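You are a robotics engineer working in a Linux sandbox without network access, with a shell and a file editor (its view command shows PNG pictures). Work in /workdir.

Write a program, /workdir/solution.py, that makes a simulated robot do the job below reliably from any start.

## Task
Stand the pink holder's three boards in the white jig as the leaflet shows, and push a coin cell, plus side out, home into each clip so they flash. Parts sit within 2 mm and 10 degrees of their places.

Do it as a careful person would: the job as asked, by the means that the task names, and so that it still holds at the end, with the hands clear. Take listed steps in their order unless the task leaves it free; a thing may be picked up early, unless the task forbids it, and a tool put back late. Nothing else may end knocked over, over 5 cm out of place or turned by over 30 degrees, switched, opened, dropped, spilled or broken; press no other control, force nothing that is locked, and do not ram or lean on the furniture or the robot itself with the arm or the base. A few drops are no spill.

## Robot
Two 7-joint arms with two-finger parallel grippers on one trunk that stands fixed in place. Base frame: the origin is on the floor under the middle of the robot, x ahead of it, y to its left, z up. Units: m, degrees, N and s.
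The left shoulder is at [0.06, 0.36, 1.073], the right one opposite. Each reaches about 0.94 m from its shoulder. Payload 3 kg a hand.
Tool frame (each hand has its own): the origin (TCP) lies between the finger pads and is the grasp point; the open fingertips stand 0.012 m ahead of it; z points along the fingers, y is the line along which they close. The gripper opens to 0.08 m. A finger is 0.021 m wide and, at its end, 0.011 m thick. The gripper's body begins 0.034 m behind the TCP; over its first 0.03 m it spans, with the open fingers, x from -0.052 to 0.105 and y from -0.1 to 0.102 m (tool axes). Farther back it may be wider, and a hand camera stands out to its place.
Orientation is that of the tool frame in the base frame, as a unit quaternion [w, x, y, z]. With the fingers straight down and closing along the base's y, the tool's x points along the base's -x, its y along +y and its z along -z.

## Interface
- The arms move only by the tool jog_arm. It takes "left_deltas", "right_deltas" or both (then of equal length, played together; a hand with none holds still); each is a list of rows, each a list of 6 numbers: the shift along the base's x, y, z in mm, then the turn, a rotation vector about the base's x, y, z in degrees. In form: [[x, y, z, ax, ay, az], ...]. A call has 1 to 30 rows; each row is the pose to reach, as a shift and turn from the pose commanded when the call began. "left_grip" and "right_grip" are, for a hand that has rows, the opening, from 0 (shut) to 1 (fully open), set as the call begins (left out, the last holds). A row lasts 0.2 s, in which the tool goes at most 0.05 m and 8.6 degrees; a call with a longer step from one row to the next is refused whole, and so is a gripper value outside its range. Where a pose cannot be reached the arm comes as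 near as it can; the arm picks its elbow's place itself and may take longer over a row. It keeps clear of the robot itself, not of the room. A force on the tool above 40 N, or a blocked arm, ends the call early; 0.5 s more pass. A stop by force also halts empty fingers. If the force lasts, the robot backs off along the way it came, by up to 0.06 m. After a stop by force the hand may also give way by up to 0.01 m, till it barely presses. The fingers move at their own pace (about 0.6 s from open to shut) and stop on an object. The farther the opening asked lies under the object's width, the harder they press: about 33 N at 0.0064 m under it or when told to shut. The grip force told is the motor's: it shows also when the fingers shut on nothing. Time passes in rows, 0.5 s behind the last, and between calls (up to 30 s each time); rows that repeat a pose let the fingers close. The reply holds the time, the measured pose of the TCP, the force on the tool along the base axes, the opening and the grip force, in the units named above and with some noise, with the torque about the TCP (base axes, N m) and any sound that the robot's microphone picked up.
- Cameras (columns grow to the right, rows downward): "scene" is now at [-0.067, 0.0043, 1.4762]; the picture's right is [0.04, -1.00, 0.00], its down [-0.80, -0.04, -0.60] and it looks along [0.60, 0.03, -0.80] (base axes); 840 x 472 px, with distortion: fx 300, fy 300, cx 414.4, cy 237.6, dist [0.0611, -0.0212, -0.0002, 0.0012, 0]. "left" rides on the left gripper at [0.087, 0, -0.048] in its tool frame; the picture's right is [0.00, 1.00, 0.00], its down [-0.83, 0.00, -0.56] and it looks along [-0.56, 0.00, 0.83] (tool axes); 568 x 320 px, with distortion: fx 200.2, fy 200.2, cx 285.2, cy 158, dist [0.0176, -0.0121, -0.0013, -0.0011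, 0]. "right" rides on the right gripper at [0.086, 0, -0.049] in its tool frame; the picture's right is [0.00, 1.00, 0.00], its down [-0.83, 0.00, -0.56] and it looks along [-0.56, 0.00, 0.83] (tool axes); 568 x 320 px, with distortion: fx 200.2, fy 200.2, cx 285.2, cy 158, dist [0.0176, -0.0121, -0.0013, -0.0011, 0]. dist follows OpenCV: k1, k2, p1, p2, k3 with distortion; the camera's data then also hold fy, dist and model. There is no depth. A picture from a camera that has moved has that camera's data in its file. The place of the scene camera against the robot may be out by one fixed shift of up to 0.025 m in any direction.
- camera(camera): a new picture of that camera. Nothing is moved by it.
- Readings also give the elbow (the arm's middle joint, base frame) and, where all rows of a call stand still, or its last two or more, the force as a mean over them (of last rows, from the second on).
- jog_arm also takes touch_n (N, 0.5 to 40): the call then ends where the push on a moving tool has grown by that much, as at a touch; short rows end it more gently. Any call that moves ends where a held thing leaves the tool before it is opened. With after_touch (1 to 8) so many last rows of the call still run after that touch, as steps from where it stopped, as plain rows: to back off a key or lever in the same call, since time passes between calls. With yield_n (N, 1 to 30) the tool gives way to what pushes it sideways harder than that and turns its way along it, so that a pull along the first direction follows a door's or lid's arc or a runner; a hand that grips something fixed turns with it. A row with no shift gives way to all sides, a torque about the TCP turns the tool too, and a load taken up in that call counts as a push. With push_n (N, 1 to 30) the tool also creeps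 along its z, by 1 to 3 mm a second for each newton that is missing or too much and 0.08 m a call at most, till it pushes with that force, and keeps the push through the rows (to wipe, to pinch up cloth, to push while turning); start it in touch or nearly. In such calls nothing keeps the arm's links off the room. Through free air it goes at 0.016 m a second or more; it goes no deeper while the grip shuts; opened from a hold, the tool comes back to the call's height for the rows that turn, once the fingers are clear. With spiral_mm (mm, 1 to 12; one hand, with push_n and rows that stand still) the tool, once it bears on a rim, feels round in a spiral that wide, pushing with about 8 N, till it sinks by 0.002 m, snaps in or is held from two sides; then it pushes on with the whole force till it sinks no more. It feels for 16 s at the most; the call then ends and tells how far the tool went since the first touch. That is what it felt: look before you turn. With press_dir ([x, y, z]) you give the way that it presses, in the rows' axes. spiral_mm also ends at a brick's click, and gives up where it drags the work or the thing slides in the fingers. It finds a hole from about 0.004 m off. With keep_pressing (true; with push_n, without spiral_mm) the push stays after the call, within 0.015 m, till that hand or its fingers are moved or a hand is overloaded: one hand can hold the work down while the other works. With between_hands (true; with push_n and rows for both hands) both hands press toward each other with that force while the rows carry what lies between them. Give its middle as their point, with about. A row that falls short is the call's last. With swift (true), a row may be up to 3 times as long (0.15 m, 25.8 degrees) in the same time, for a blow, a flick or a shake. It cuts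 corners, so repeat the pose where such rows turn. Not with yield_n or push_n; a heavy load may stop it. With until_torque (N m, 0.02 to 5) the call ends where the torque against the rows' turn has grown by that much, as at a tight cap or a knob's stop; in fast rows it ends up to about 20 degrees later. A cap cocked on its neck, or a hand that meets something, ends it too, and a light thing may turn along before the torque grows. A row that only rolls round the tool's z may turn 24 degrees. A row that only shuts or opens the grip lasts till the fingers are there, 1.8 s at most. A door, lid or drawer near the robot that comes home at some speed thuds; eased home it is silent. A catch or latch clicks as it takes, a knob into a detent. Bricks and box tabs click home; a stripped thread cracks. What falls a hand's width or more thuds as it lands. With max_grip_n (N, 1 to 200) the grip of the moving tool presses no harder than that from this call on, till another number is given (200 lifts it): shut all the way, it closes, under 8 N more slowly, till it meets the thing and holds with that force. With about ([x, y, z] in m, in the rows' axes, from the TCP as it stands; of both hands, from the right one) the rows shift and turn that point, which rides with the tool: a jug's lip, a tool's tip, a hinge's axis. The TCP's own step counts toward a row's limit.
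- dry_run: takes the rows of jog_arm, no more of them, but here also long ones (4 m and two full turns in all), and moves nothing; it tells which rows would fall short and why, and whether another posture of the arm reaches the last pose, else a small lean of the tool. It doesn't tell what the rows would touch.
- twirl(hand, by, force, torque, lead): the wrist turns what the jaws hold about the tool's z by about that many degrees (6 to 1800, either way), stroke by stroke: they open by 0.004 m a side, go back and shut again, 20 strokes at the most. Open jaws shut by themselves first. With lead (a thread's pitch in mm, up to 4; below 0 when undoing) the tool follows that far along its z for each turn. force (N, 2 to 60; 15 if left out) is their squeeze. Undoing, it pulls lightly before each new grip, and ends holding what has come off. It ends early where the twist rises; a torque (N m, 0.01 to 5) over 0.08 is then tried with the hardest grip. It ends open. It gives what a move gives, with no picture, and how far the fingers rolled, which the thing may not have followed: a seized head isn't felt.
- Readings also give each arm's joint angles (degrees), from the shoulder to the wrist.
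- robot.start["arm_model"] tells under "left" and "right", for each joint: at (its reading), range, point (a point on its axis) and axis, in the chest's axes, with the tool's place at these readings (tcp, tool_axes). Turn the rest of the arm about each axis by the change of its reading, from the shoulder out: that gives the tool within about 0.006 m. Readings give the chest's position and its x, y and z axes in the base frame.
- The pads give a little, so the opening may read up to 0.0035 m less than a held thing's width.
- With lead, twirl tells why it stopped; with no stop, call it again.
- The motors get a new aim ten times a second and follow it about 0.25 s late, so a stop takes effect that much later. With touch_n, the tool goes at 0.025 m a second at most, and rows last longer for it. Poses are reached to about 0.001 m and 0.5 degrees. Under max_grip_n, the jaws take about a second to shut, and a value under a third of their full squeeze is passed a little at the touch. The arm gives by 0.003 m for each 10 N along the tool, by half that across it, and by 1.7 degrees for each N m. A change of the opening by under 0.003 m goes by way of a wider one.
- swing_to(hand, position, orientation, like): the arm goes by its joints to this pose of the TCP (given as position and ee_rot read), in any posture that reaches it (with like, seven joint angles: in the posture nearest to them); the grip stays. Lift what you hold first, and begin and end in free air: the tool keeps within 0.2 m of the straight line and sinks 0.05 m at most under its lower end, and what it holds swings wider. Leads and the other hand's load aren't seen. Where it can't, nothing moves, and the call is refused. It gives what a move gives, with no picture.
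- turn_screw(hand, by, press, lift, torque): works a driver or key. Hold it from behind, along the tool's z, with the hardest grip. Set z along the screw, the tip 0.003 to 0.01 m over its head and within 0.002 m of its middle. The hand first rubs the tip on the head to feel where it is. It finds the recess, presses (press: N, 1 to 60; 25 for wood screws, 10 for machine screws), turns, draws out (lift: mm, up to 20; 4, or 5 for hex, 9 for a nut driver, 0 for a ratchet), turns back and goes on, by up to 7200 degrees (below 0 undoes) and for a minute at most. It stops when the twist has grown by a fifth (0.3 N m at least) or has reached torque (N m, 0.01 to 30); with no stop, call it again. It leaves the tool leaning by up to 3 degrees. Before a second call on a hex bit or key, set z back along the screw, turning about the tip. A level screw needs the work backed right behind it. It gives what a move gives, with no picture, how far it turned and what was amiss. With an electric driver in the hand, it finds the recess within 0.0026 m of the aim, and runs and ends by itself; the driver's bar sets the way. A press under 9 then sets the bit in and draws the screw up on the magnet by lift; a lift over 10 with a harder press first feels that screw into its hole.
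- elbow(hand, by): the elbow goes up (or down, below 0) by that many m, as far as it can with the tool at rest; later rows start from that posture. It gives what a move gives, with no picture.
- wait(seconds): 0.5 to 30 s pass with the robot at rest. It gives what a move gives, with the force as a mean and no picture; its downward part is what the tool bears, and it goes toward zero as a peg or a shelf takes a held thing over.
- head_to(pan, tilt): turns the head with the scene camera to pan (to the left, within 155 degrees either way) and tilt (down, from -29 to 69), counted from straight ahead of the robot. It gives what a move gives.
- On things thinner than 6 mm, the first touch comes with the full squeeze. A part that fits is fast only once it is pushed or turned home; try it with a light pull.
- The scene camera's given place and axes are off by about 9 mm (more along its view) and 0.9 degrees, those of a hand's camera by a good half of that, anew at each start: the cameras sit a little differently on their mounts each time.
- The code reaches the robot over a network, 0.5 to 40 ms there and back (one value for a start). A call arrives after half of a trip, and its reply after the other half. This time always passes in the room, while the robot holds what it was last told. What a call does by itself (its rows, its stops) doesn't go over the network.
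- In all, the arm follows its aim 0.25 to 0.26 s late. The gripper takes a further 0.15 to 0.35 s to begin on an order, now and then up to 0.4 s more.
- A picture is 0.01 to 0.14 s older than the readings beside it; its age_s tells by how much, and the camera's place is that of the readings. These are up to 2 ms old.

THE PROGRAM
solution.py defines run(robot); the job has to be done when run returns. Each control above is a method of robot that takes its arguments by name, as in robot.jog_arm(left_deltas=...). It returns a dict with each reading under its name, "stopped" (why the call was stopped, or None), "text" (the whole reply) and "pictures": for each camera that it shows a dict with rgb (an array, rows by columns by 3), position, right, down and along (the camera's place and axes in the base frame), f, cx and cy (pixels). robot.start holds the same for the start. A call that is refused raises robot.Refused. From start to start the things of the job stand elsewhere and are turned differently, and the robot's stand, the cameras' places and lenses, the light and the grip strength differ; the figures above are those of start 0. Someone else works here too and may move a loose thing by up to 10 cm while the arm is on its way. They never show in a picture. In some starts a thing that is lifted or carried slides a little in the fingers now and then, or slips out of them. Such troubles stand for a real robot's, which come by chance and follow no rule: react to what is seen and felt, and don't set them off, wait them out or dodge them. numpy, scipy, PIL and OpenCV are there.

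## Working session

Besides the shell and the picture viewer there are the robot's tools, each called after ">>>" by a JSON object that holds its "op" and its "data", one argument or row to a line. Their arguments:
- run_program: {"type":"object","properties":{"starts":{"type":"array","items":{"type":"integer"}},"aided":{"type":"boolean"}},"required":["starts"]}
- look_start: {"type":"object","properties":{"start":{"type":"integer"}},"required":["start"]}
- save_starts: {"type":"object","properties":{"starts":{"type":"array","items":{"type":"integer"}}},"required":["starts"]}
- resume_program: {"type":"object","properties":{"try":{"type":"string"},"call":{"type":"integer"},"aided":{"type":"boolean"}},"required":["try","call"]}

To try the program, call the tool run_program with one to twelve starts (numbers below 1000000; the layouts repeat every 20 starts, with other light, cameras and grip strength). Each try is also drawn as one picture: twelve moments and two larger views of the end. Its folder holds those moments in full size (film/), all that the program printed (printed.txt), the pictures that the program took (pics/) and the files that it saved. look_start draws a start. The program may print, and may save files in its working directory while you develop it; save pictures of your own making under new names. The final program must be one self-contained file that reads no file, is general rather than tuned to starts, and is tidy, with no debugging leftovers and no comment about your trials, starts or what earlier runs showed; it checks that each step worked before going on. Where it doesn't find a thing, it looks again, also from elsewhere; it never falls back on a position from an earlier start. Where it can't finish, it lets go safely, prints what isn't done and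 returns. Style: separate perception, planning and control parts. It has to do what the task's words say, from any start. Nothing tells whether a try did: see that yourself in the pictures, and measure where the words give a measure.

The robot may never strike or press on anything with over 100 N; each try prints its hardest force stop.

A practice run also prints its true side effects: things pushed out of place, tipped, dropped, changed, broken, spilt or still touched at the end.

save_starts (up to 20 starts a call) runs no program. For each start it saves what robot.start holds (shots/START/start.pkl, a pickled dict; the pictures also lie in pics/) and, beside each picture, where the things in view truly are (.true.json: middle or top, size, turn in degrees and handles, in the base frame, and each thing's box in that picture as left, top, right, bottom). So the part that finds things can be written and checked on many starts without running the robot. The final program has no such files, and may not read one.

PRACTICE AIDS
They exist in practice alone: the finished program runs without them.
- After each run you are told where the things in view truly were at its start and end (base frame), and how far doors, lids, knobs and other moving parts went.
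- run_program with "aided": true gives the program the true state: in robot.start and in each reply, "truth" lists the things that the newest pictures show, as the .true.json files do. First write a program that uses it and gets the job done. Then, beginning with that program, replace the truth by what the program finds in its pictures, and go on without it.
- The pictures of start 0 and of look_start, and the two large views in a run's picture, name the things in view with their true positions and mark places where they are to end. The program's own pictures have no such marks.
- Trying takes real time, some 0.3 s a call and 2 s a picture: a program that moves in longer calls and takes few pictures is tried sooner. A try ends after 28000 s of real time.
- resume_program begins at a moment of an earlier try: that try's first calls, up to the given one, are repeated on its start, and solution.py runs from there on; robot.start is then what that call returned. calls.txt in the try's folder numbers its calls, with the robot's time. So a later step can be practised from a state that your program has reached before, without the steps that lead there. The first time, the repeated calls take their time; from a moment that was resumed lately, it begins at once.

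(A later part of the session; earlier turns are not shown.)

```bash
cd /workdir && for r in 004 005 006 007 008; do echo "=== $r"; cut -c1-170 runs/${r}_start0/printed.txt | tail -42; done; ls tmp
```

```text
=== 004
down t 26.6 pos [505.4  14.8 778.8] cmd [505.  15. 779.] F [-0.42  0.22  0.02] M [-0.04, 0.0, -0.02] gap 0.0 25.8 None []
down t 27.7 pos [505.5  14.8 778. ] cmd [505.  15. 778.] F [-0.39 -0.39  0.79] M [-0.02, 0.01, 0.04] gap 0.0 25.3 None []
down t 28.8 pos [505.5  14.8 778. ] cmd [505.  15. 777.] F [-0.52 -0.36  2.56] M [0.0, -0.02, 0.0] gap 0.0 26.0 None []
down t 29.9 pos [505.5  14.8 777.9] cmd [505.  15. 776.] F [-1.3  -1.23  4.88] M [-0.05, 0.0, -0.02] gap 0.0 25.4 None []
down t 31.0 pos [505.5  14.8 777.9] cmd [505.  15. 775.] F [-1.82 -1.41  7.21] M [-0.11, 0.0, -0.02] gap 0.0 26.1 None []
   err [ 0.9 -0.8 -0.4] [ 0.11 -0.11  0.  ] cmd- [0. 0. 0.]
   err [-0.2  0.2 -0.4] [ 0.11 -0.11  0.11] cmd- [-0.9  0.8  0.4]
   err [-0.1  0.3  0.8] [-0.23  0.23  0.  ] cmd- [-0.7  0.6  0.8]
   final [ 0.   0.2 -0.2] [-0.23  0.23  0.  ]
   err [-0.7  0.2 -0.2] [-0.23  0.23  0.  ] cmd- [-0.6  0.3 -0. ]
   err [0.2 0.3 0. ] [ 0.34 -0.34  0.  ] cmd- [0.1 0.1 0.2]
   err [ 0.3 -0.4 -0.1] [-0.23  0.23  0.  ] cmd- [-0.1 -0.2  0.2]
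   final [-0.5 -0.7  0. ] [ 0.11 -0.11  0.  ]
gripped t 44.5 pos [409.5 -20.2 779.7] cmd [409.6 -19.8 779.8] F [ 0.07  0.59 -0.09] M [-0.02, 0.0, -0.05] gap 0.0052 33.0 None []
lifted t 46.2 pos [409.8 -20.2 819.3] cmd [410. -20. 820.] F [-0.3 -0.2  0.8] M [-0.03, -0.01, 0.02] gap 0.0052 33.6 None []
   err [ 0.2 -0.4  0.2] [0.   0.   0.16] cmd- [0. 0. 0.]
   err [-0.1  0.7  0.1] [ 0.    0.   -0.32] cmd- [-0.2  0.4 -0.2]
   err [ 0.1 -0.5  0.1] [0.   0.   0.16] cmd- [-0.1 -0.3 -0.3]
   final [0.2 0.1 0.1] [0.   0.   0.16]
     flasher board [0.504, 0.071, 0.789] -90.0 89 [0.778, 0.799]
     flasher board [0.41, -0.1, 0.768] 0.0 92 [0.758, 0.779]
ins t 54.8 pos [503.8  70.5 798.7] cmd [503.7  71.2 798.1] F [-0.01 -0.12  0.14] M [0.01, 0.03, 0.01] gap 0.0052 33.0 None []
ins t 55.9 pos [503.8  70.4 797.5] cmd [503.7  71.2 797.1] F [ 0.06  0.21 -0.32] M [0.01, 0.01, 0.01] gap 0.0052 33.2 None []
ins t 57.0 pos [504.   71.1 796.3] cmd [503.7  71.2 796.1] F [ 0.04 -0.26  0.18] M [-0.02, 0.04, 0.01] gap 0.0052 33.3 None []
ins t 58.1 pos [504.2  71.1 795.1] cmd [503.7  71.2 795.1] F [-0.22 -0.07 -0.44] M [0.03, -0.01, 0.0] gap 0.0052 33.0 None []
ins t 59.2 pos [504.1  71.2 794.3] cmd [503.7  71.2 794.1] F [ 0.33 -0.15  0.08] M [-0.03, 0.03, -0.01] gap 0.0052 33.0 None []
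ins t 60.4 pos [503.9  71.1 793. ] cmd [503.7  71.2 793.1] F [-0.32 -0.06 -0.19] M [0.0, 0.03, 0.01] gap 0.0052 32.8 None []
ins t 61.5 pos [503.9  71.2 792.3] cmd [503.7  71.2 792.1] F [ 0.32 -0.21 -0.31] M [0.04, 0.0, -0.02] gap 0.0052 32.4 None []
ins t 62.6 pos [503.1  71.  791.2] cmd [503.7  71.2 791.1] F [ 0.78 -0.05 -0.09] M [0.02, -0.01, 0.0] gap 0.0052 33.1 None []
ins t 63.7 pos [503.1  71.1 790.3] cmd [503.7  71.2 790.1] F [ 0.52 -0.29 -0.1 ] M [-0.01, 0.01, 0.0] gap 0.0052 33.1 None []
ins t 64.8 pos [503.9  71.1 789.1] cmd [503.7  71.2 789.1] F [-0.76  0.06 -0.2 ] M [-0.02, 0.03, 0.0] gap 0.0052 33.2 None []
ins t 65.9 pos [503.9  71.  788.3] cmd [503.7  71.2 788.1] F [-0.4  -0.17 -0.27] M [-0.02, 0.0, 0.02] gap 0.0052 33.2 None []
ins t 67.0 pos [504.1  71.1 787.3] cmd [503.7  71.2 787.1] F [-0.04 -0.19  0.41] M [-0.05, 0.02, 0.0] gap 0.0052 32.8 None []
ins t 68.2 pos [504.1  71.1 787.2] cmd [503.7  71.2 786.1] F [-0.66 -0.62  2.63] M [-0.03, -0.02, -0.02] gap 0.0052 32.9 None []
ins t 69.3 pos [504.1  71.2 787.2] cmd [503.7  71.2 785.1] F [-1.39 -0.64  4.9 ] M [0.01, 0.02, 0.02] gap 0.0052 33.3 None []
open t 71.6 pos [504.   71.1 787.3] cmd [503.7  71.2 785.1] F [-0.26 -0.07 -0.12] M [-0.03, 0.0, -0.01] gap 0.0161 0.1 None []
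     flasher board [0.503, 0.071, 0.776] -90.0 95 [0.766, 0.787]
     flasher board [0.41, -0.1, 0.768] 0.0 92 [0.758, 0.779]
     flasher board [0.503, 0.071, 0.776] -90.0 95 [0.766, 0.787]
     flasher board [0.41, -0.06, 0.768] -180.0 92 [0.758, 0.779]
     flasher board [0.41, -0.1, 0.768] 0.0 92 [0.758, 0.779]
     leaflet [0.671, 0.015, 0.883] -90.0 0 [0.75, 1.015]
=== 005
at cell pos [411.2 129.5 785.9] d [ 1.2 -0.5  0.9] F [-0.1  0.1 -0.2] gap 0.0113 0.1  
grip pos [410.6 129.6 786. ] d [ 0.6 -0.4  1. ] F [-1.5  0.   0.3] gap 0.002 32.9  
lift pos [410.9 129.2 820.8] d [ 0.9 -0.8  0.8] F [-0.3 -0.1 -0.1] gap 0.002 32.5  
Traceback (most recent call last):
  File "solution.py", line 67, in run
    A.move([0.41, 0.13, 0.82], step=0.01, hold=1); st(A, 'lift'); tr(A, 'cell0')
                                                                  ~~^^^^^^^^^^^^
  File "solution.py", line 56, in tr
    pic = r['pictures']['right']; pic['tcp'] = np.array(r['right_position']); pic['quat'] = r['right_ee_rot']
                                                        ~^^^^^^^^^^^^^^^^^^
KeyError: 'right_position'
=== 006
[[ 0.7 -0.3  0.6]
 [ 1.4 -0.5  0.8]
 [ 1.3  0.   0.4]
 [ 0.5 -0.3  0.4]]
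at cell pos [409.5 130.4 784.6] d [-0.5  0.4 -0.4] F [ 0.3 -0.1  0.2] gap 0.0113 0.1  
grip pos [409.4 130.4 784.6] d [-0.6  0.4 -0.4] F [-0.1 -0.1  0.1] gap 0.002 33.1  
lift pos [409.1 130.  819.7] d [-0.9  0.  -0.3] F [-0.1  0.3  0.3] gap 0.002 33.1  
     flasher board [0.503, 0.071, 0.776] -90.0 94 [0.766, 0.787]
     fresh coin cell [0.409, 0.13, 0.803] -90.0 91 [0.793, 0.812]
pre pos [497.7  57.2 807.6] d [-0.7 -0.1 -0.7] F [-0.2  0.2  0. ] gap 0.002 33.1  
     flasher board [0.503, 0.071, 0.776] -90.0 94 [0.766, 0.787]
     fresh coin cell [0.499, 0.057, 0.791] -90.0 96 [0.781, 0.801]
flush pos [499.8  57.3 808.9] d [-0.6 -0.   0.4] F [-0.  -0.  -0.1] gap 0.002 32.8  
     flasher board [0.503, 0.071, 0.776] -90.0 93 [0.766, 0.787]
     fresh coin cell [0.501, 0.057, 0.792] -90.0 96 [0.782, 0.802]
s19 pos [499.6  58.1 807.8] d [-0.9 -0.3  0.4] F [0.1 0.2 0.1] gap 0.002 32.6  
s18 pos [499.7  58.9 806.6] d [-0.9 -0.1 -0.1] F [-0.   0.2 -0.1] gap 0.002 32.7  
s17 pos [499.7  58.9 806.6] d [-0.9 -0.8  0.6] F [ 0.4 -0.2 -0. ] gap 0.002 33.3  
s16 pos [500.9  60.1 805.8] d [ 0.2 -0.3  0.6] F [-0.1 -0.3  0.3] gap 0.002 32.9  
s15 pos [500.6  61.1 804.4] d [-0.2  0.  -0.1] F [ 0.2  0.  -0.1] gap 0.002 33.3  
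s14 pos [500.7  62.2 804.6] d [-0.1  0.4  0.8] F [-0.6 -0.2 -0.2] gap 0.002 32.9  
s13 pos [500.5  62.  803.5] d [-0.4 -0.4  0.5] F [-0.3  0.1  0.2] gap 0.002 32.6  
s12 pos [500.6  63.1 802.5] d [-0.4 -0.   0.2] F [ 0.2 -0.1  0. ] gap 0.002 33.4  
s11 pos [500.4  64.1 801.6] d [-0.6  0.3  0. ] F [ 0.2 -0.1  0. ] gap 0.002 33.2  
s10 pos [500.4  64.1 801.7] d [-0.7 -0.4  0.8] F [ 0.2 -0.   0.6] gap 0.002 33.1  
s9 pos [500.4  64.7 801. ] d [-0.8 -0.5  0.9] F [-0.2 -1.9  1.6] gap 0.002 32.8  
s8 pos [500.7  64.9 800.9] d [-0.5 -1.   1.5] F [-1.9 -3.5  3.1] gap 0.002 32.7  
s7 pos [501.2  64.9 800.8] d [-0.1 -1.6  2.1] F [-2.9 -4.5  5.7] gap 0.002 32.8  
     flasher board [0.504, 0.072, 0.776] -90.0 93 [0.765, 0.786]
     fresh coin cell [0.502, 0.065, 0.784] -90.0 93 [0.774, 0.794]
open pos [501.   64.6 801.1] d [-0.3 -1.9  2.4] F [ 0.1 -0.1  0.1] gap 0.01 0.0  
     flasher board [0.503, 0.071, 0.776] -90.0 95 [0.766, 0.787]
     fresh coin cell [0.501, 0.064, 0.784] -91.0 97 [0.774, 0.794]
     flasher board [0.503, 0.071, 0.776] -90.0 95 [0.766, 0.787]
     fresh coin cell [0.501, 0.064, 0.784] -91.0 97 [0.774, 0.794]
=== 007
s6 pos [501.   65.4 800.2] d [-0.4 -1.8  2.3] F [-3.1 -6.7  5.7] gap 0.0021 32.8  
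s5 pos [501.5  65.4 800.2] d [ 0.1 -2.5  3. ] F [-4.1 -7.5  8.4] gap 0.0021 33.2  
s4 pos [501.5  65.5 800.2] d [ 0.  -3.1  3.7] F [-2.8 -9.4  8.7] gap 0.0021 33.0  
s3 pos [502.1  66.2 800.2] d [ 0.6 -3.1  4.4] F [ -4.7 -12.   11.2] gap 0.0022 32.5  
s2 pos [502.   66.4 800.2] d [ 0.4 -3.5  5.2] F [ -4.2 -11.9  11.4] gap 0.0022 33.4  
s1 pos [502.   67.4 799.9] d [ 0.3 -3.2  5.6] F [ -5.2 -14.1  13.2] gap 0.0022 33.1  
     flasher board [0.504, 0.072, 0.776] -90.0 92 [0.765, 0.786]
     fresh coin cell [0.503, 0.066, 0.784] -90.0 92 [0.774, 0.795]
back pos [501.2  66.6 800.1] d [-0.1  0.1  1.4] F [-1.5 -3.1  3.4] gap 0.0021 33.1  
open pos [500.8  66.5 800.4] d [-0.5 -0.   1.7] F [ 0.  -0.1  0.2] gap 0.01 0.0  
     flasher board [0.503, 0.071, 0.776] -90.0 95 [0.766, 0.787]
     fresh coin cell [0.501, 0.065, 0.784] -92.0 97 [0.774, 0.794]
     flasher board [0.503, 0.071, 0.776] -90.0 95 [0.766, 0.787]
     fresh coin cell [0.501, 0.065, 0.784] -92.0 97 [0.774, 0.794]
=== 008
s12 pos [500.4  46.4 804.9] d [ 0.1 -0.4  0.8] F [ 0.   0.  -0.1] gap 0.0 25.3  
s10 pos [500.6  48.  803.3] d [ 0.2 -0.2  0.7] F [ 0.  -0.6  0.3] gap 0.0 25.4  
s8 pos [501.   48.5 803. ] d [ 0.4 -1.   1.8] F [-0.9 -4.8  4.3] gap 0.0 25.9  
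s6 pos [501.9  48.8 802.9] d [ 1.2 -2.1  3.2] F [-1.  -6.7  6.8] gap 0.0 25.9  
s4 pos [502.3  49.3 803.1] d [ 1.5 -3.   4.8] F [ -1.5 -11.4   9.9] gap 0.0 25.1  
s2 pos [502.7  49.2 802.9] d [ 1.8 -4.4  6.1] F [ -2.5 -13.5  14.2] gap 0.0 25.6  
s0 pos [503.3  49.4 802.7] d [ 2.2 -5.6  7.3] F [ -3.6 -18.4  17.6] gap 0.0 25.1  
s-2 pos [503.4  49.5 802.7] d [ 2.2 -6.8  8.8] F [ -5.  -21.9  22.2] gap 0.0 25.2  
     flasher board [0.504, 0.072, 0.776] -90.0 89 [0.765, 0.786]
back pos [499.1  41.6 810.1] d [-0.7  0.3  0.2] F [-0.3  0.   0.1] gap 0.0 25.0  
     flasher board [0.503, 0.071, 0.776] -90.0 95 [0.766, 0.787]
     fresh coin cell [0.501, 0.065, 0.784] -91.0 97 [0.774, 0.795]
     flasher board [0.503, 0.071, 0.776] -90.0 95 [0.766, 0.787]
     fresh coin cell [0.501, 0.065, 0.784] -91.0 97 [0.774, 0.795]
a.png
b.png
m0.png
m12.png
m16.png
m4.png
m8.png
q0.json
q1.json
q2.json
qr0.json
```

```bash
cd /workdir && for r in 009 010 011 014 015 016; do echo "=== $r"; cut -c1-150 runs/${r}_start0/printed.txt | tail -34; done; ls runs/012_start0 runs/015_start0 runs/003_start0 runs/002_start0
```

```text
=== 009
e 4.0 off -0.5 start sen [15.2  4.  -0.4] F [ 0.2  0.  -0.4]
    s11.0 sen [11.1  4.4  0.2] F [ 0.1 -0.1 -0.2]
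    s9.5 sen [9.4 4.1 0.2] F [ 1.2 -0.4 -0.1]
    s8.0 sen [ 9.   4.  -0.2] F [ 4.2 -0.6  1.9]
e 2.5 off -0.5 start sen [15.7  2.6 -0.6] F [-0.2 -0.6  0.9]
    s11.0 sen [11.5  2.3 -0.3] F [0.2 0.1 0.2]
    s9.5 sen [10.   2.5 -0. ] F [0.3 0.4 0.1]
    s8.0 sen [9.4 2.6 0. ] F [ 2.8 -0.4  0.2]
e 1.0 off -0.5 start sen [15.8  1.6 -0.4] F [-1.  -0.3 -0.4]
    s11.0 sen [11.5  1.4 -0.1] F [-0.   0.1 -0.1]
    s9.5 sen [ 9.9  1.5 -0. ] F [0.5 0.3 0.1]
    s8.0 sen [ 9.6  1.5 -0.1] F [3.6 1.  1.6]
e 0.0 off -0.5 start sen [15.2  0.5 -0.9] F [-0.3 -0.1  0.3]
    s11.0 sen [11.1 -0.3 -0.2] F [ 0.1  0.  -0.1]
    s9.5 sen [ 9.9 -0.4 -0.3] F [1.6 0.2 2.4]
    s8.0 sen [ 9.4 -0.4 -0.3] F [3.1 0.  1.2]
e -1.0 off -0.5 start sen [15.4 -1.2 -1. ] F [1.3 0.2 1.2]
    s11.0 sen [11.9 -0.8 -0.2] F [1.2 0.6 0. ]
    s9.5 sen [10.1 -0.8 -0.5] F [2.1 1.6 1.6]
    s8.0 sen [ 9.5 -0.8 -0.5] F [4.8 2.  1.6]
e -2.0 off -0.5 start sen [15.5 -2.7 -0.9] F [0.  0.5 0.5]
    s11.0 sen [12.2 -1.2 -0.9] F [3.6 2.  2. ]
e -3.5 off -0.5 start sen [15.3 -3.  -0.7] F [1.7 1.7 0.6]
    s11.0 sen [12.9 -2.  -0.8] F [3.8 2.8 0.7]
e 0.0 off 0.5 start sen [15.3  0.3  0.4] F [-0.8 -0.1 -0.2]
    s11.0 sen [11.1 -0.5  0.2] F [-0.1  0.3 -0.7]
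    s9.5 sen [ 9.8 -0.1  0.1] F [ 0.4  0.7 -0.7]
    s8.0 sen [9.4 0.  0.2] F [2.8 0.2 0. ]
e 0.0 off -2.0 start sen [15.4  0.  -1.1] F [1.1 0.6 3.7]
    s11.0 sen [11.4 -0.3 -1.3] F [2.8 0.8 3.9]
=== 010
e 0.0 off 0.7 start sen [12.5  0.3 -0.1] F [ 0.2  0.  -0.4] 
    s9.5 sen [10.   0.3  0.6] F [ 0.2 -0.6 -1.2] 
    s8.0 sen [9.5 0.3 0.7] F [ 2.8 -0.2 -2.6] 
    s6.5 sen [9.2 0.2 0.7] F [ 7.  -0.3 -1.5] 
    s5.0 sen [8.9 0.1 0.6] F [ 9.4  0.6 -1.3] 
     flasher board [0.503, 0.072, 0.776] -90.0 95 [0.765, 0.786]
     fresh coin cell [0.502, 0.065, 0.784] -90.0 96 [0.773, 0.794]
e -0.7 off 0.7 start sen [11.5 -0.4  0.7] F [-2.3  0.5 -0.4] 
    s9.5 sen [10.  -0.3  0.3] F [ 1.4  0.6 -0.4] 
    s8.0 sen [9.3 0.1 0.3] F [ 2.9  0.8 -0.1] 
    s6.5 sen [9.2 0.1 0.4] F [ 5.   1.1 -1.7] 
    s5.0 sen [8.9 0.3 0.4] F [ 9.3  1.2 -1. ] 
     flasher board [0.503, 0.072, 0.776] -90.0 95 [0.765, 0.786]
     fresh coin cell [0.502, 0.065, 0.784] -90.0 96 [0.773, 0.794]
e 0.7 off 1.5 start sen [12.3  1.   0.2] F [-0.6  0.3 -0.3] 
    s9.5 sen [10.8  0.3  0.5] F [-0.2  0.1 -2.7] 
    s8.0 sen [9.7 0.6 0.7] F [ 2.6  0.1 -2.7] 
    s6.5 sen [9.2 0.1 0.8] F [ 5.8 -0.5 -2.5] 
    s5.0 sen [8.9 0.2 0.8] F [ 9.  -1.2 -1.7] 
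     flasher board [0.503, 0.072, 0.776] -90.0 95 [0.765, 0.786]
     fresh coin cell [0.502, 0.065, 0.784] -90.0 96 [0.774, 0.794]
e 0.0 off 2.5 start sen [12.   0.2  0.4] F [ 0.2  1.3 -0.3] 
    s9.5 sen [10.9 -0.3  0.9] F [ 1.8 -0.1 -4.7] 
    s8.0 sen [ 9.9 -0.2  0.8] F [ 3.9 -0.2 -4.6] 
    s6.5 sen [ 9.3 -0.1  0.8] F [ 5.1  0.1 -4.2] 
    s5.0 sen [ 9.3 -0.1  0.8] F [10.1 -0.4 -3.8] 
     flasher board [0.503, 0.072, 0.776] -90.0 95 [0.765, 0.786]
     fresh coin cell [0.502, 0.065, 0.783] -90.0 96 [0.773, 0.794]
=== 011
s12 pos [496.5  62.4 806.4] d [ 0.4 -0.2 -0. ] F [-0.1  0.1 -0.1] gap 0.0 25.5  
s10 pos [496.8  63.9 805.6] d [ 0.6 -0.1  0.6] F [0.1 0.1 0.1] gap 0.0 25.8  
s8 pos [496.9  64.7 805.5] d [ 0.9 -0.6  2. ] F [-0.6 -1.7  3.5] gap 0.0 25.7  
s6 pos [496.7  66.6 805.2] d [ 0.8 -0.1  3.2] F [-0.3 -3.6  5.5] gap 0.0 25.3  
s4 pos [496.8  67.6 804.9] d [ 1.1 -0.5  4.4] F [-0.8 -5.1  8.3] gap 0.0 25.6  
s2 pos [497.1  68.1 804.8] d [ 1.6 -1.3  5.8] F [-2.  -7.7 13. ] gap 0.0 24.9  
s0 pos [497.3  69.1 804.8] d [ 1.9 -1.7  7.2] F [-2.3 -8.5 15.6] gap 0.0 25.5  
s-2 pos [496.8  70.  804.5] d [ 1.6 -2.2  8.4] F [-2.1 -9.4 17.2] gap 0.0 25.6  
s-4 pos [496.8  71.3 804.6] d [ 1.8 -2.2 10. ] F [ -2.2 -11.4  21.7] gap 0.0 25.9  
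s-5 pos [497.   71.7 804.6] d [ 2.1 -2.5 10.7] F [ -2.7 -11.   22.1] gap 0.0 24.9  
s-6 pos [496.9  72.8 804.7] d [ 2.1 -2.1 11.6] F [ -3.2 -12.3  24.5] gap 0.0 25.8  
s-7 pos [497.2  73.  804.7] d [ 2.4 -2.6 12.3] F [ -3.9 -12.5  26.2] gap 0.0 26.2  
s-8 pos [497.1  73.3 804.4] d [ 2.4 -3.  12.8] F [ -3.1 -14.1  25.6] gap 0.0 25.7  
     flasher board [0.503, 0.072, 0.775] -90.0 94 [0.765, 0.786]
     fresh coin cell [0.502, 0.066, 0.784] -91.0 95 [0.773, 0.794]
back pos [495.   57.6 812.5] d [-0.6  0.4  0.2] F [-0.4 -0.2  0.3] gap 0.0 25.5  
     flasher board [0.503, 0.071, 0.776] -90.0 95 [0.766, 0.787]
     fresh coin cell [0.501, 0.065, 0.784] -92.0 97 [0.774, 0.795]
=== 014
slow sen [10.6 -0.3 -1.6] F [0.7 0.2 0. ] 
 p0 sen [ 8.9  0.9 -2.5] F [25.8  1.4  1.3] 
 p-3 sen [ 8.7  1.1 -2.9] F [32.2  1.6  2. ] 
 p-5 sen [ 8.5  1.1 -2.9] F [37.7  2.5  1.3] 
stopped stopped in row 2 (right hand): the force on the tool passed its limit at 42 N (the readings are from after the stop); the commanded pose is no
 p-6 sen [ 9.4  1.9 -3.4] F [ 1.6 -0.2 -0.8] ['stops so far: 1, the hardest at 42 N', 'stopped in row 2 (right hand): the force on the tool passed its
     flasher board [0.503, 0.071, 0.776] -90.0 95 [0.766, 0.787]
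     fresh coin cell [0.502, 0.064, 0.783] -91.0 97 [0.773, 0.793]
     fresh coin cell [0.502, 0.008, 0.783] -90.0 96 [0.773, 0.794]
     flasher board [0.501, -0.043, 0.805] -89.0 94 [0.792, 0.819]
     fresh coin cell [0.5, -0.051, 0.811] -91.0 95 [0.8, 0.822]
push_n sen [ 8.2 -0.3 -1.2] F [ 0.2  0.5 -0.5] ['stops so far: 1, the hardest at 42 N']
spiral sen [ 6.1 -0.7 -3.5] F [7.9 0.4 0.1] ['the right tool went since the first touch: [0.0014, -0.0002, -0.0003]', 'stops so far: 1, the hardest at
     fresh coin cell [0.502, 0.064, 0.783] -91.0 97 [0.773, 0.793]
     flasher board [0.503, 0.015, 0.776] -90.0 95 [0.766, 0.787]
     fresh coin cell [0.502, 0.01, 0.781] -91.0 96 [0.77, 0.791]
     flasher board [0.557, 0.008, 0.753] -4.0 0 [0.75, 0.756]
     fresh coin cell [0.563, 0.044, 0.752] -25.0 0 [0.75, 0.753]
fast sen [ 9.8  1.  -0.4] F [6.5 3.3 0.3] ['stops so far: 1, the hardest at 42 N']
stopped stopped in row 3 (right hand): the force on the tool passed its limit at 58 N (the readings are from after the stop); the commanded pose is no
fast sen [ 8.7  3.1 -3. ] F [6.  1.1 0.6] ['stops so far: 2, the hardest at 58 N', 'stopped in row 3 (right hand): the force on the tool passed its li
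     flasher board [0.503, 0.071, 0.776] -90.0 95 [0.766, 0.787]
     fresh coin cell [0.501, 0.064, 0.783] -92.0 97 [0.773, 0.793]
     flasher board [0.503, 0.015, 0.776] -90.0 95 [0.766, 0.787]
     fresh coin cell [0.502, 0.01, 0.781] -91.0 96 [0.77, 0.791]
     flasher board [0.557, 0.008, 0.753] -4.0 0 [0.75, 0.756]
     fresh coin cell [0.563, 0.044, 0.752] -25.0 0 [0.75, 0.753]
=== 015
     flasher board [0.503, 0.071, 0.776] -90.0 95 [0.766, 0.787]
     fresh coin cell [0.501, 0.064, 0.783] -92.0 97 [0.773, 0.793]
     flasher board [0.503, 0.015, 0.776] -90.0 95 [0.766, 0.787]
     fresh coin cell [0.502, 0.01, 0.781] -91.0 96 [0.77, 0.791]
     fresh coin cell [0.563, 0.044, 0.752] -25.0 0 [0.75, 0.753]
 p7 sen [ 7.3  0.  -0.5] F [-0.4 -0.2  0.1] 
 p6 sen [ 6.5  0.4 -0.7] F [ 1.6  0.3 -0.1] 
 p5 sen [ 6.2  0.6 -0.7] F [3.3 0.6 0.2] 
 p4 sen [ 5.9  0.6 -0.6] F [ 5.9  1.4 -0. ] 
 p3 sen [ 5.8  0.8 -0.8] F [8.1 0.5 0.7] 
 p2 sen [ 5.7  0.7 -1.1] F [10.3  1.1  1.1] 
 p1 sen [ 5.6  0.9 -1.6] F [12.7  0.   1.1] 
 p0 sen [ 5.5  0.9 -2.1] F [16.3  0.   1.2] 
 p-1 sen [ 5.4  0.7 -2.5] F [18.8  1.1  2.1] 
 p-2 sen [ 5.4  0.8 -2.5] F [20.   0.2  0.6] 
     flasher board [0.503, 0.071, 0.776] -90.0 95 [0.766, 0.787]
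     fresh coin cell [0.501, 0.064, 0.783] -92.0 97 [0.773, 0.793]
     flasher board [0.503, 0.016, 0.776] -91.0 93 [0.766, 0.787]
     fresh coin cell [0.502, 0.01, 0.781] -91.0 93 [0.77, 0.791]
     flasher board [0.557, 0.008, 0.753] -4.0 0 [0.75, 0.756]
     fresh coin cell [0.563, 0.044, 0.752] -25.0 0 [0.75, 0.753]
=== 016
     flasher board [0.503, 0.071, 0.776] -90.0 95 [0.766, 0.787]
     fresh coin cell [0.502, 0.065, 0.783] -91.0 96 [0.772, 0.794]
     flasher board [0.503, 0.016, 0.776] -90.0 95 [0.766, 0.787]
     fresh coin cell [0.502, 0.008, 0.783] -90.0 96 [0.773, 0.794]
     flasher board [0.503, -0.041, 0.776] -90.0 95 [0.766, 0.787]
     fresh coin cell [0.501, -0.048, 0.783] -91.0 97 [0.773, 0.793]
h load sen [ 9.3  0.7 -1.6] F [13.3  0.2  1.8] 
   held sen [ 9.1  1.  -1.7] F [13.   0.9  0.7] 
h load sen [ 9.1  1.1 -1.8] F [15.1  1.3  0.9] 
   held sen [ 9.   1.4 -2. ] F [15.4  1.1  0.8] 
e load sen [ 9.   1.4 -2. ] F [15.1  1.3  0.6] 
   +1 sen [ 9.1  2.  -2.1] F [13.9 -1.7  0.8] 
   -1 sen [ 9.2  0.9 -2.2] F [14.7  6.5  1.3] 
e load sen [ 9.1  1.3 -2.1] F [13.5  2.2  0.4] 
   +1 sen [ 9.   2.  -1.7] F [13.7 -1.8  0.6] 
   -1 sen [ 9.   0.9 -2.1] F [13.9  6.5  1.7] 
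e load sen [ 9.   1.2 -2.3] F [14.1  2.4  1.3] 
   +1 sen [ 9.   2.  -1.5] F [13.8 -2.   0.9] 
   -1 sen [ 9.1  0.8 -2.1] F [14.2  6.4  1.4] 
n load sen [ 9.   1.1 -2.3] F [14.1  2.2  1.5] 
   +1 sen [8.8 1.  0.6] F [12.2  1.8 -1.6] 
   -1 sen [ 8.9  1.  -3.9] F [14.8  2.5  3.4] 
n load sen [ 8.6  1.  -2.6] F [15.3  1.5 -1. ] 
   +1 sen [8.7 0.9 0.2] F [16.   1.4 -1.8] 
   -1 sen [ 8.7  1.  -3.5] F [15.1  2.5  3.3] 
n load sen [ 8.6  1.1 -2.7] F [16.6  1.6 -0.1] 
   +1 sen [8.5 0.7 0.1] F [16.2  1.6 -1.7] 
   -1 sen [ 8.6  1.  -3.9] F [16.7  2.   3.7] 
     flasher board [0.503, 0.071, 0.776] -90.0 95 [0.766, 0.787]
     fresh coin cell [0.502, 0.065, 0.783] -91.0 96 [0.772, 0.794]
     flasher board [0.503, 0.015, 0.776] -90.0 93 [0.766, 0.787]
     fresh coin cell [0.502, 0.008, 0.783] -91.0 94 [0.773, 0.794]
     flasher board [0.503, -0.041, 0.776] -90.0 95 [0.766, 0.787]
     fresh coin cell [0.501, -0.048, 0.783] -91.0 97 [0.773, 0.793]
runs/002_start0:
boards.pkl
boardsL.pkl
calls.txt
cells.pkl
film
film.png
jig.pkl
jig2.pkl
leaf0.pkl
leaf1.pkl
leaf2.pkl
leaf3.pkl
leaf4.pkl
over.pkl
pics
printed.txt
solution.py

runs/003_start0:
b0.pkl
b0back.pkl
b1.pkl
b2.pkl
bt.pkl
c0.pkl
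c1.pkl
calls.txt
cback.pkl
cside.pkl
film
film.png
g0.pkl
g1.pkl
g2.pkl
j0.pkl
j1.pkl
j2.pkl
j3.pkl
j4.pkl
j5.pkl
j6.pkl
pics
printed.txt
solution.py

runs/012_start0:
calls.txt
film
film.png
pics
printed.txt
solution.py
v0.pkl
v1.pkl
v2.pkl
v3.pkl
v4.pkl

runs/015_start0:
calls.txt
film
film.png
front.pkl
pics
printed.txt
solution.py
```

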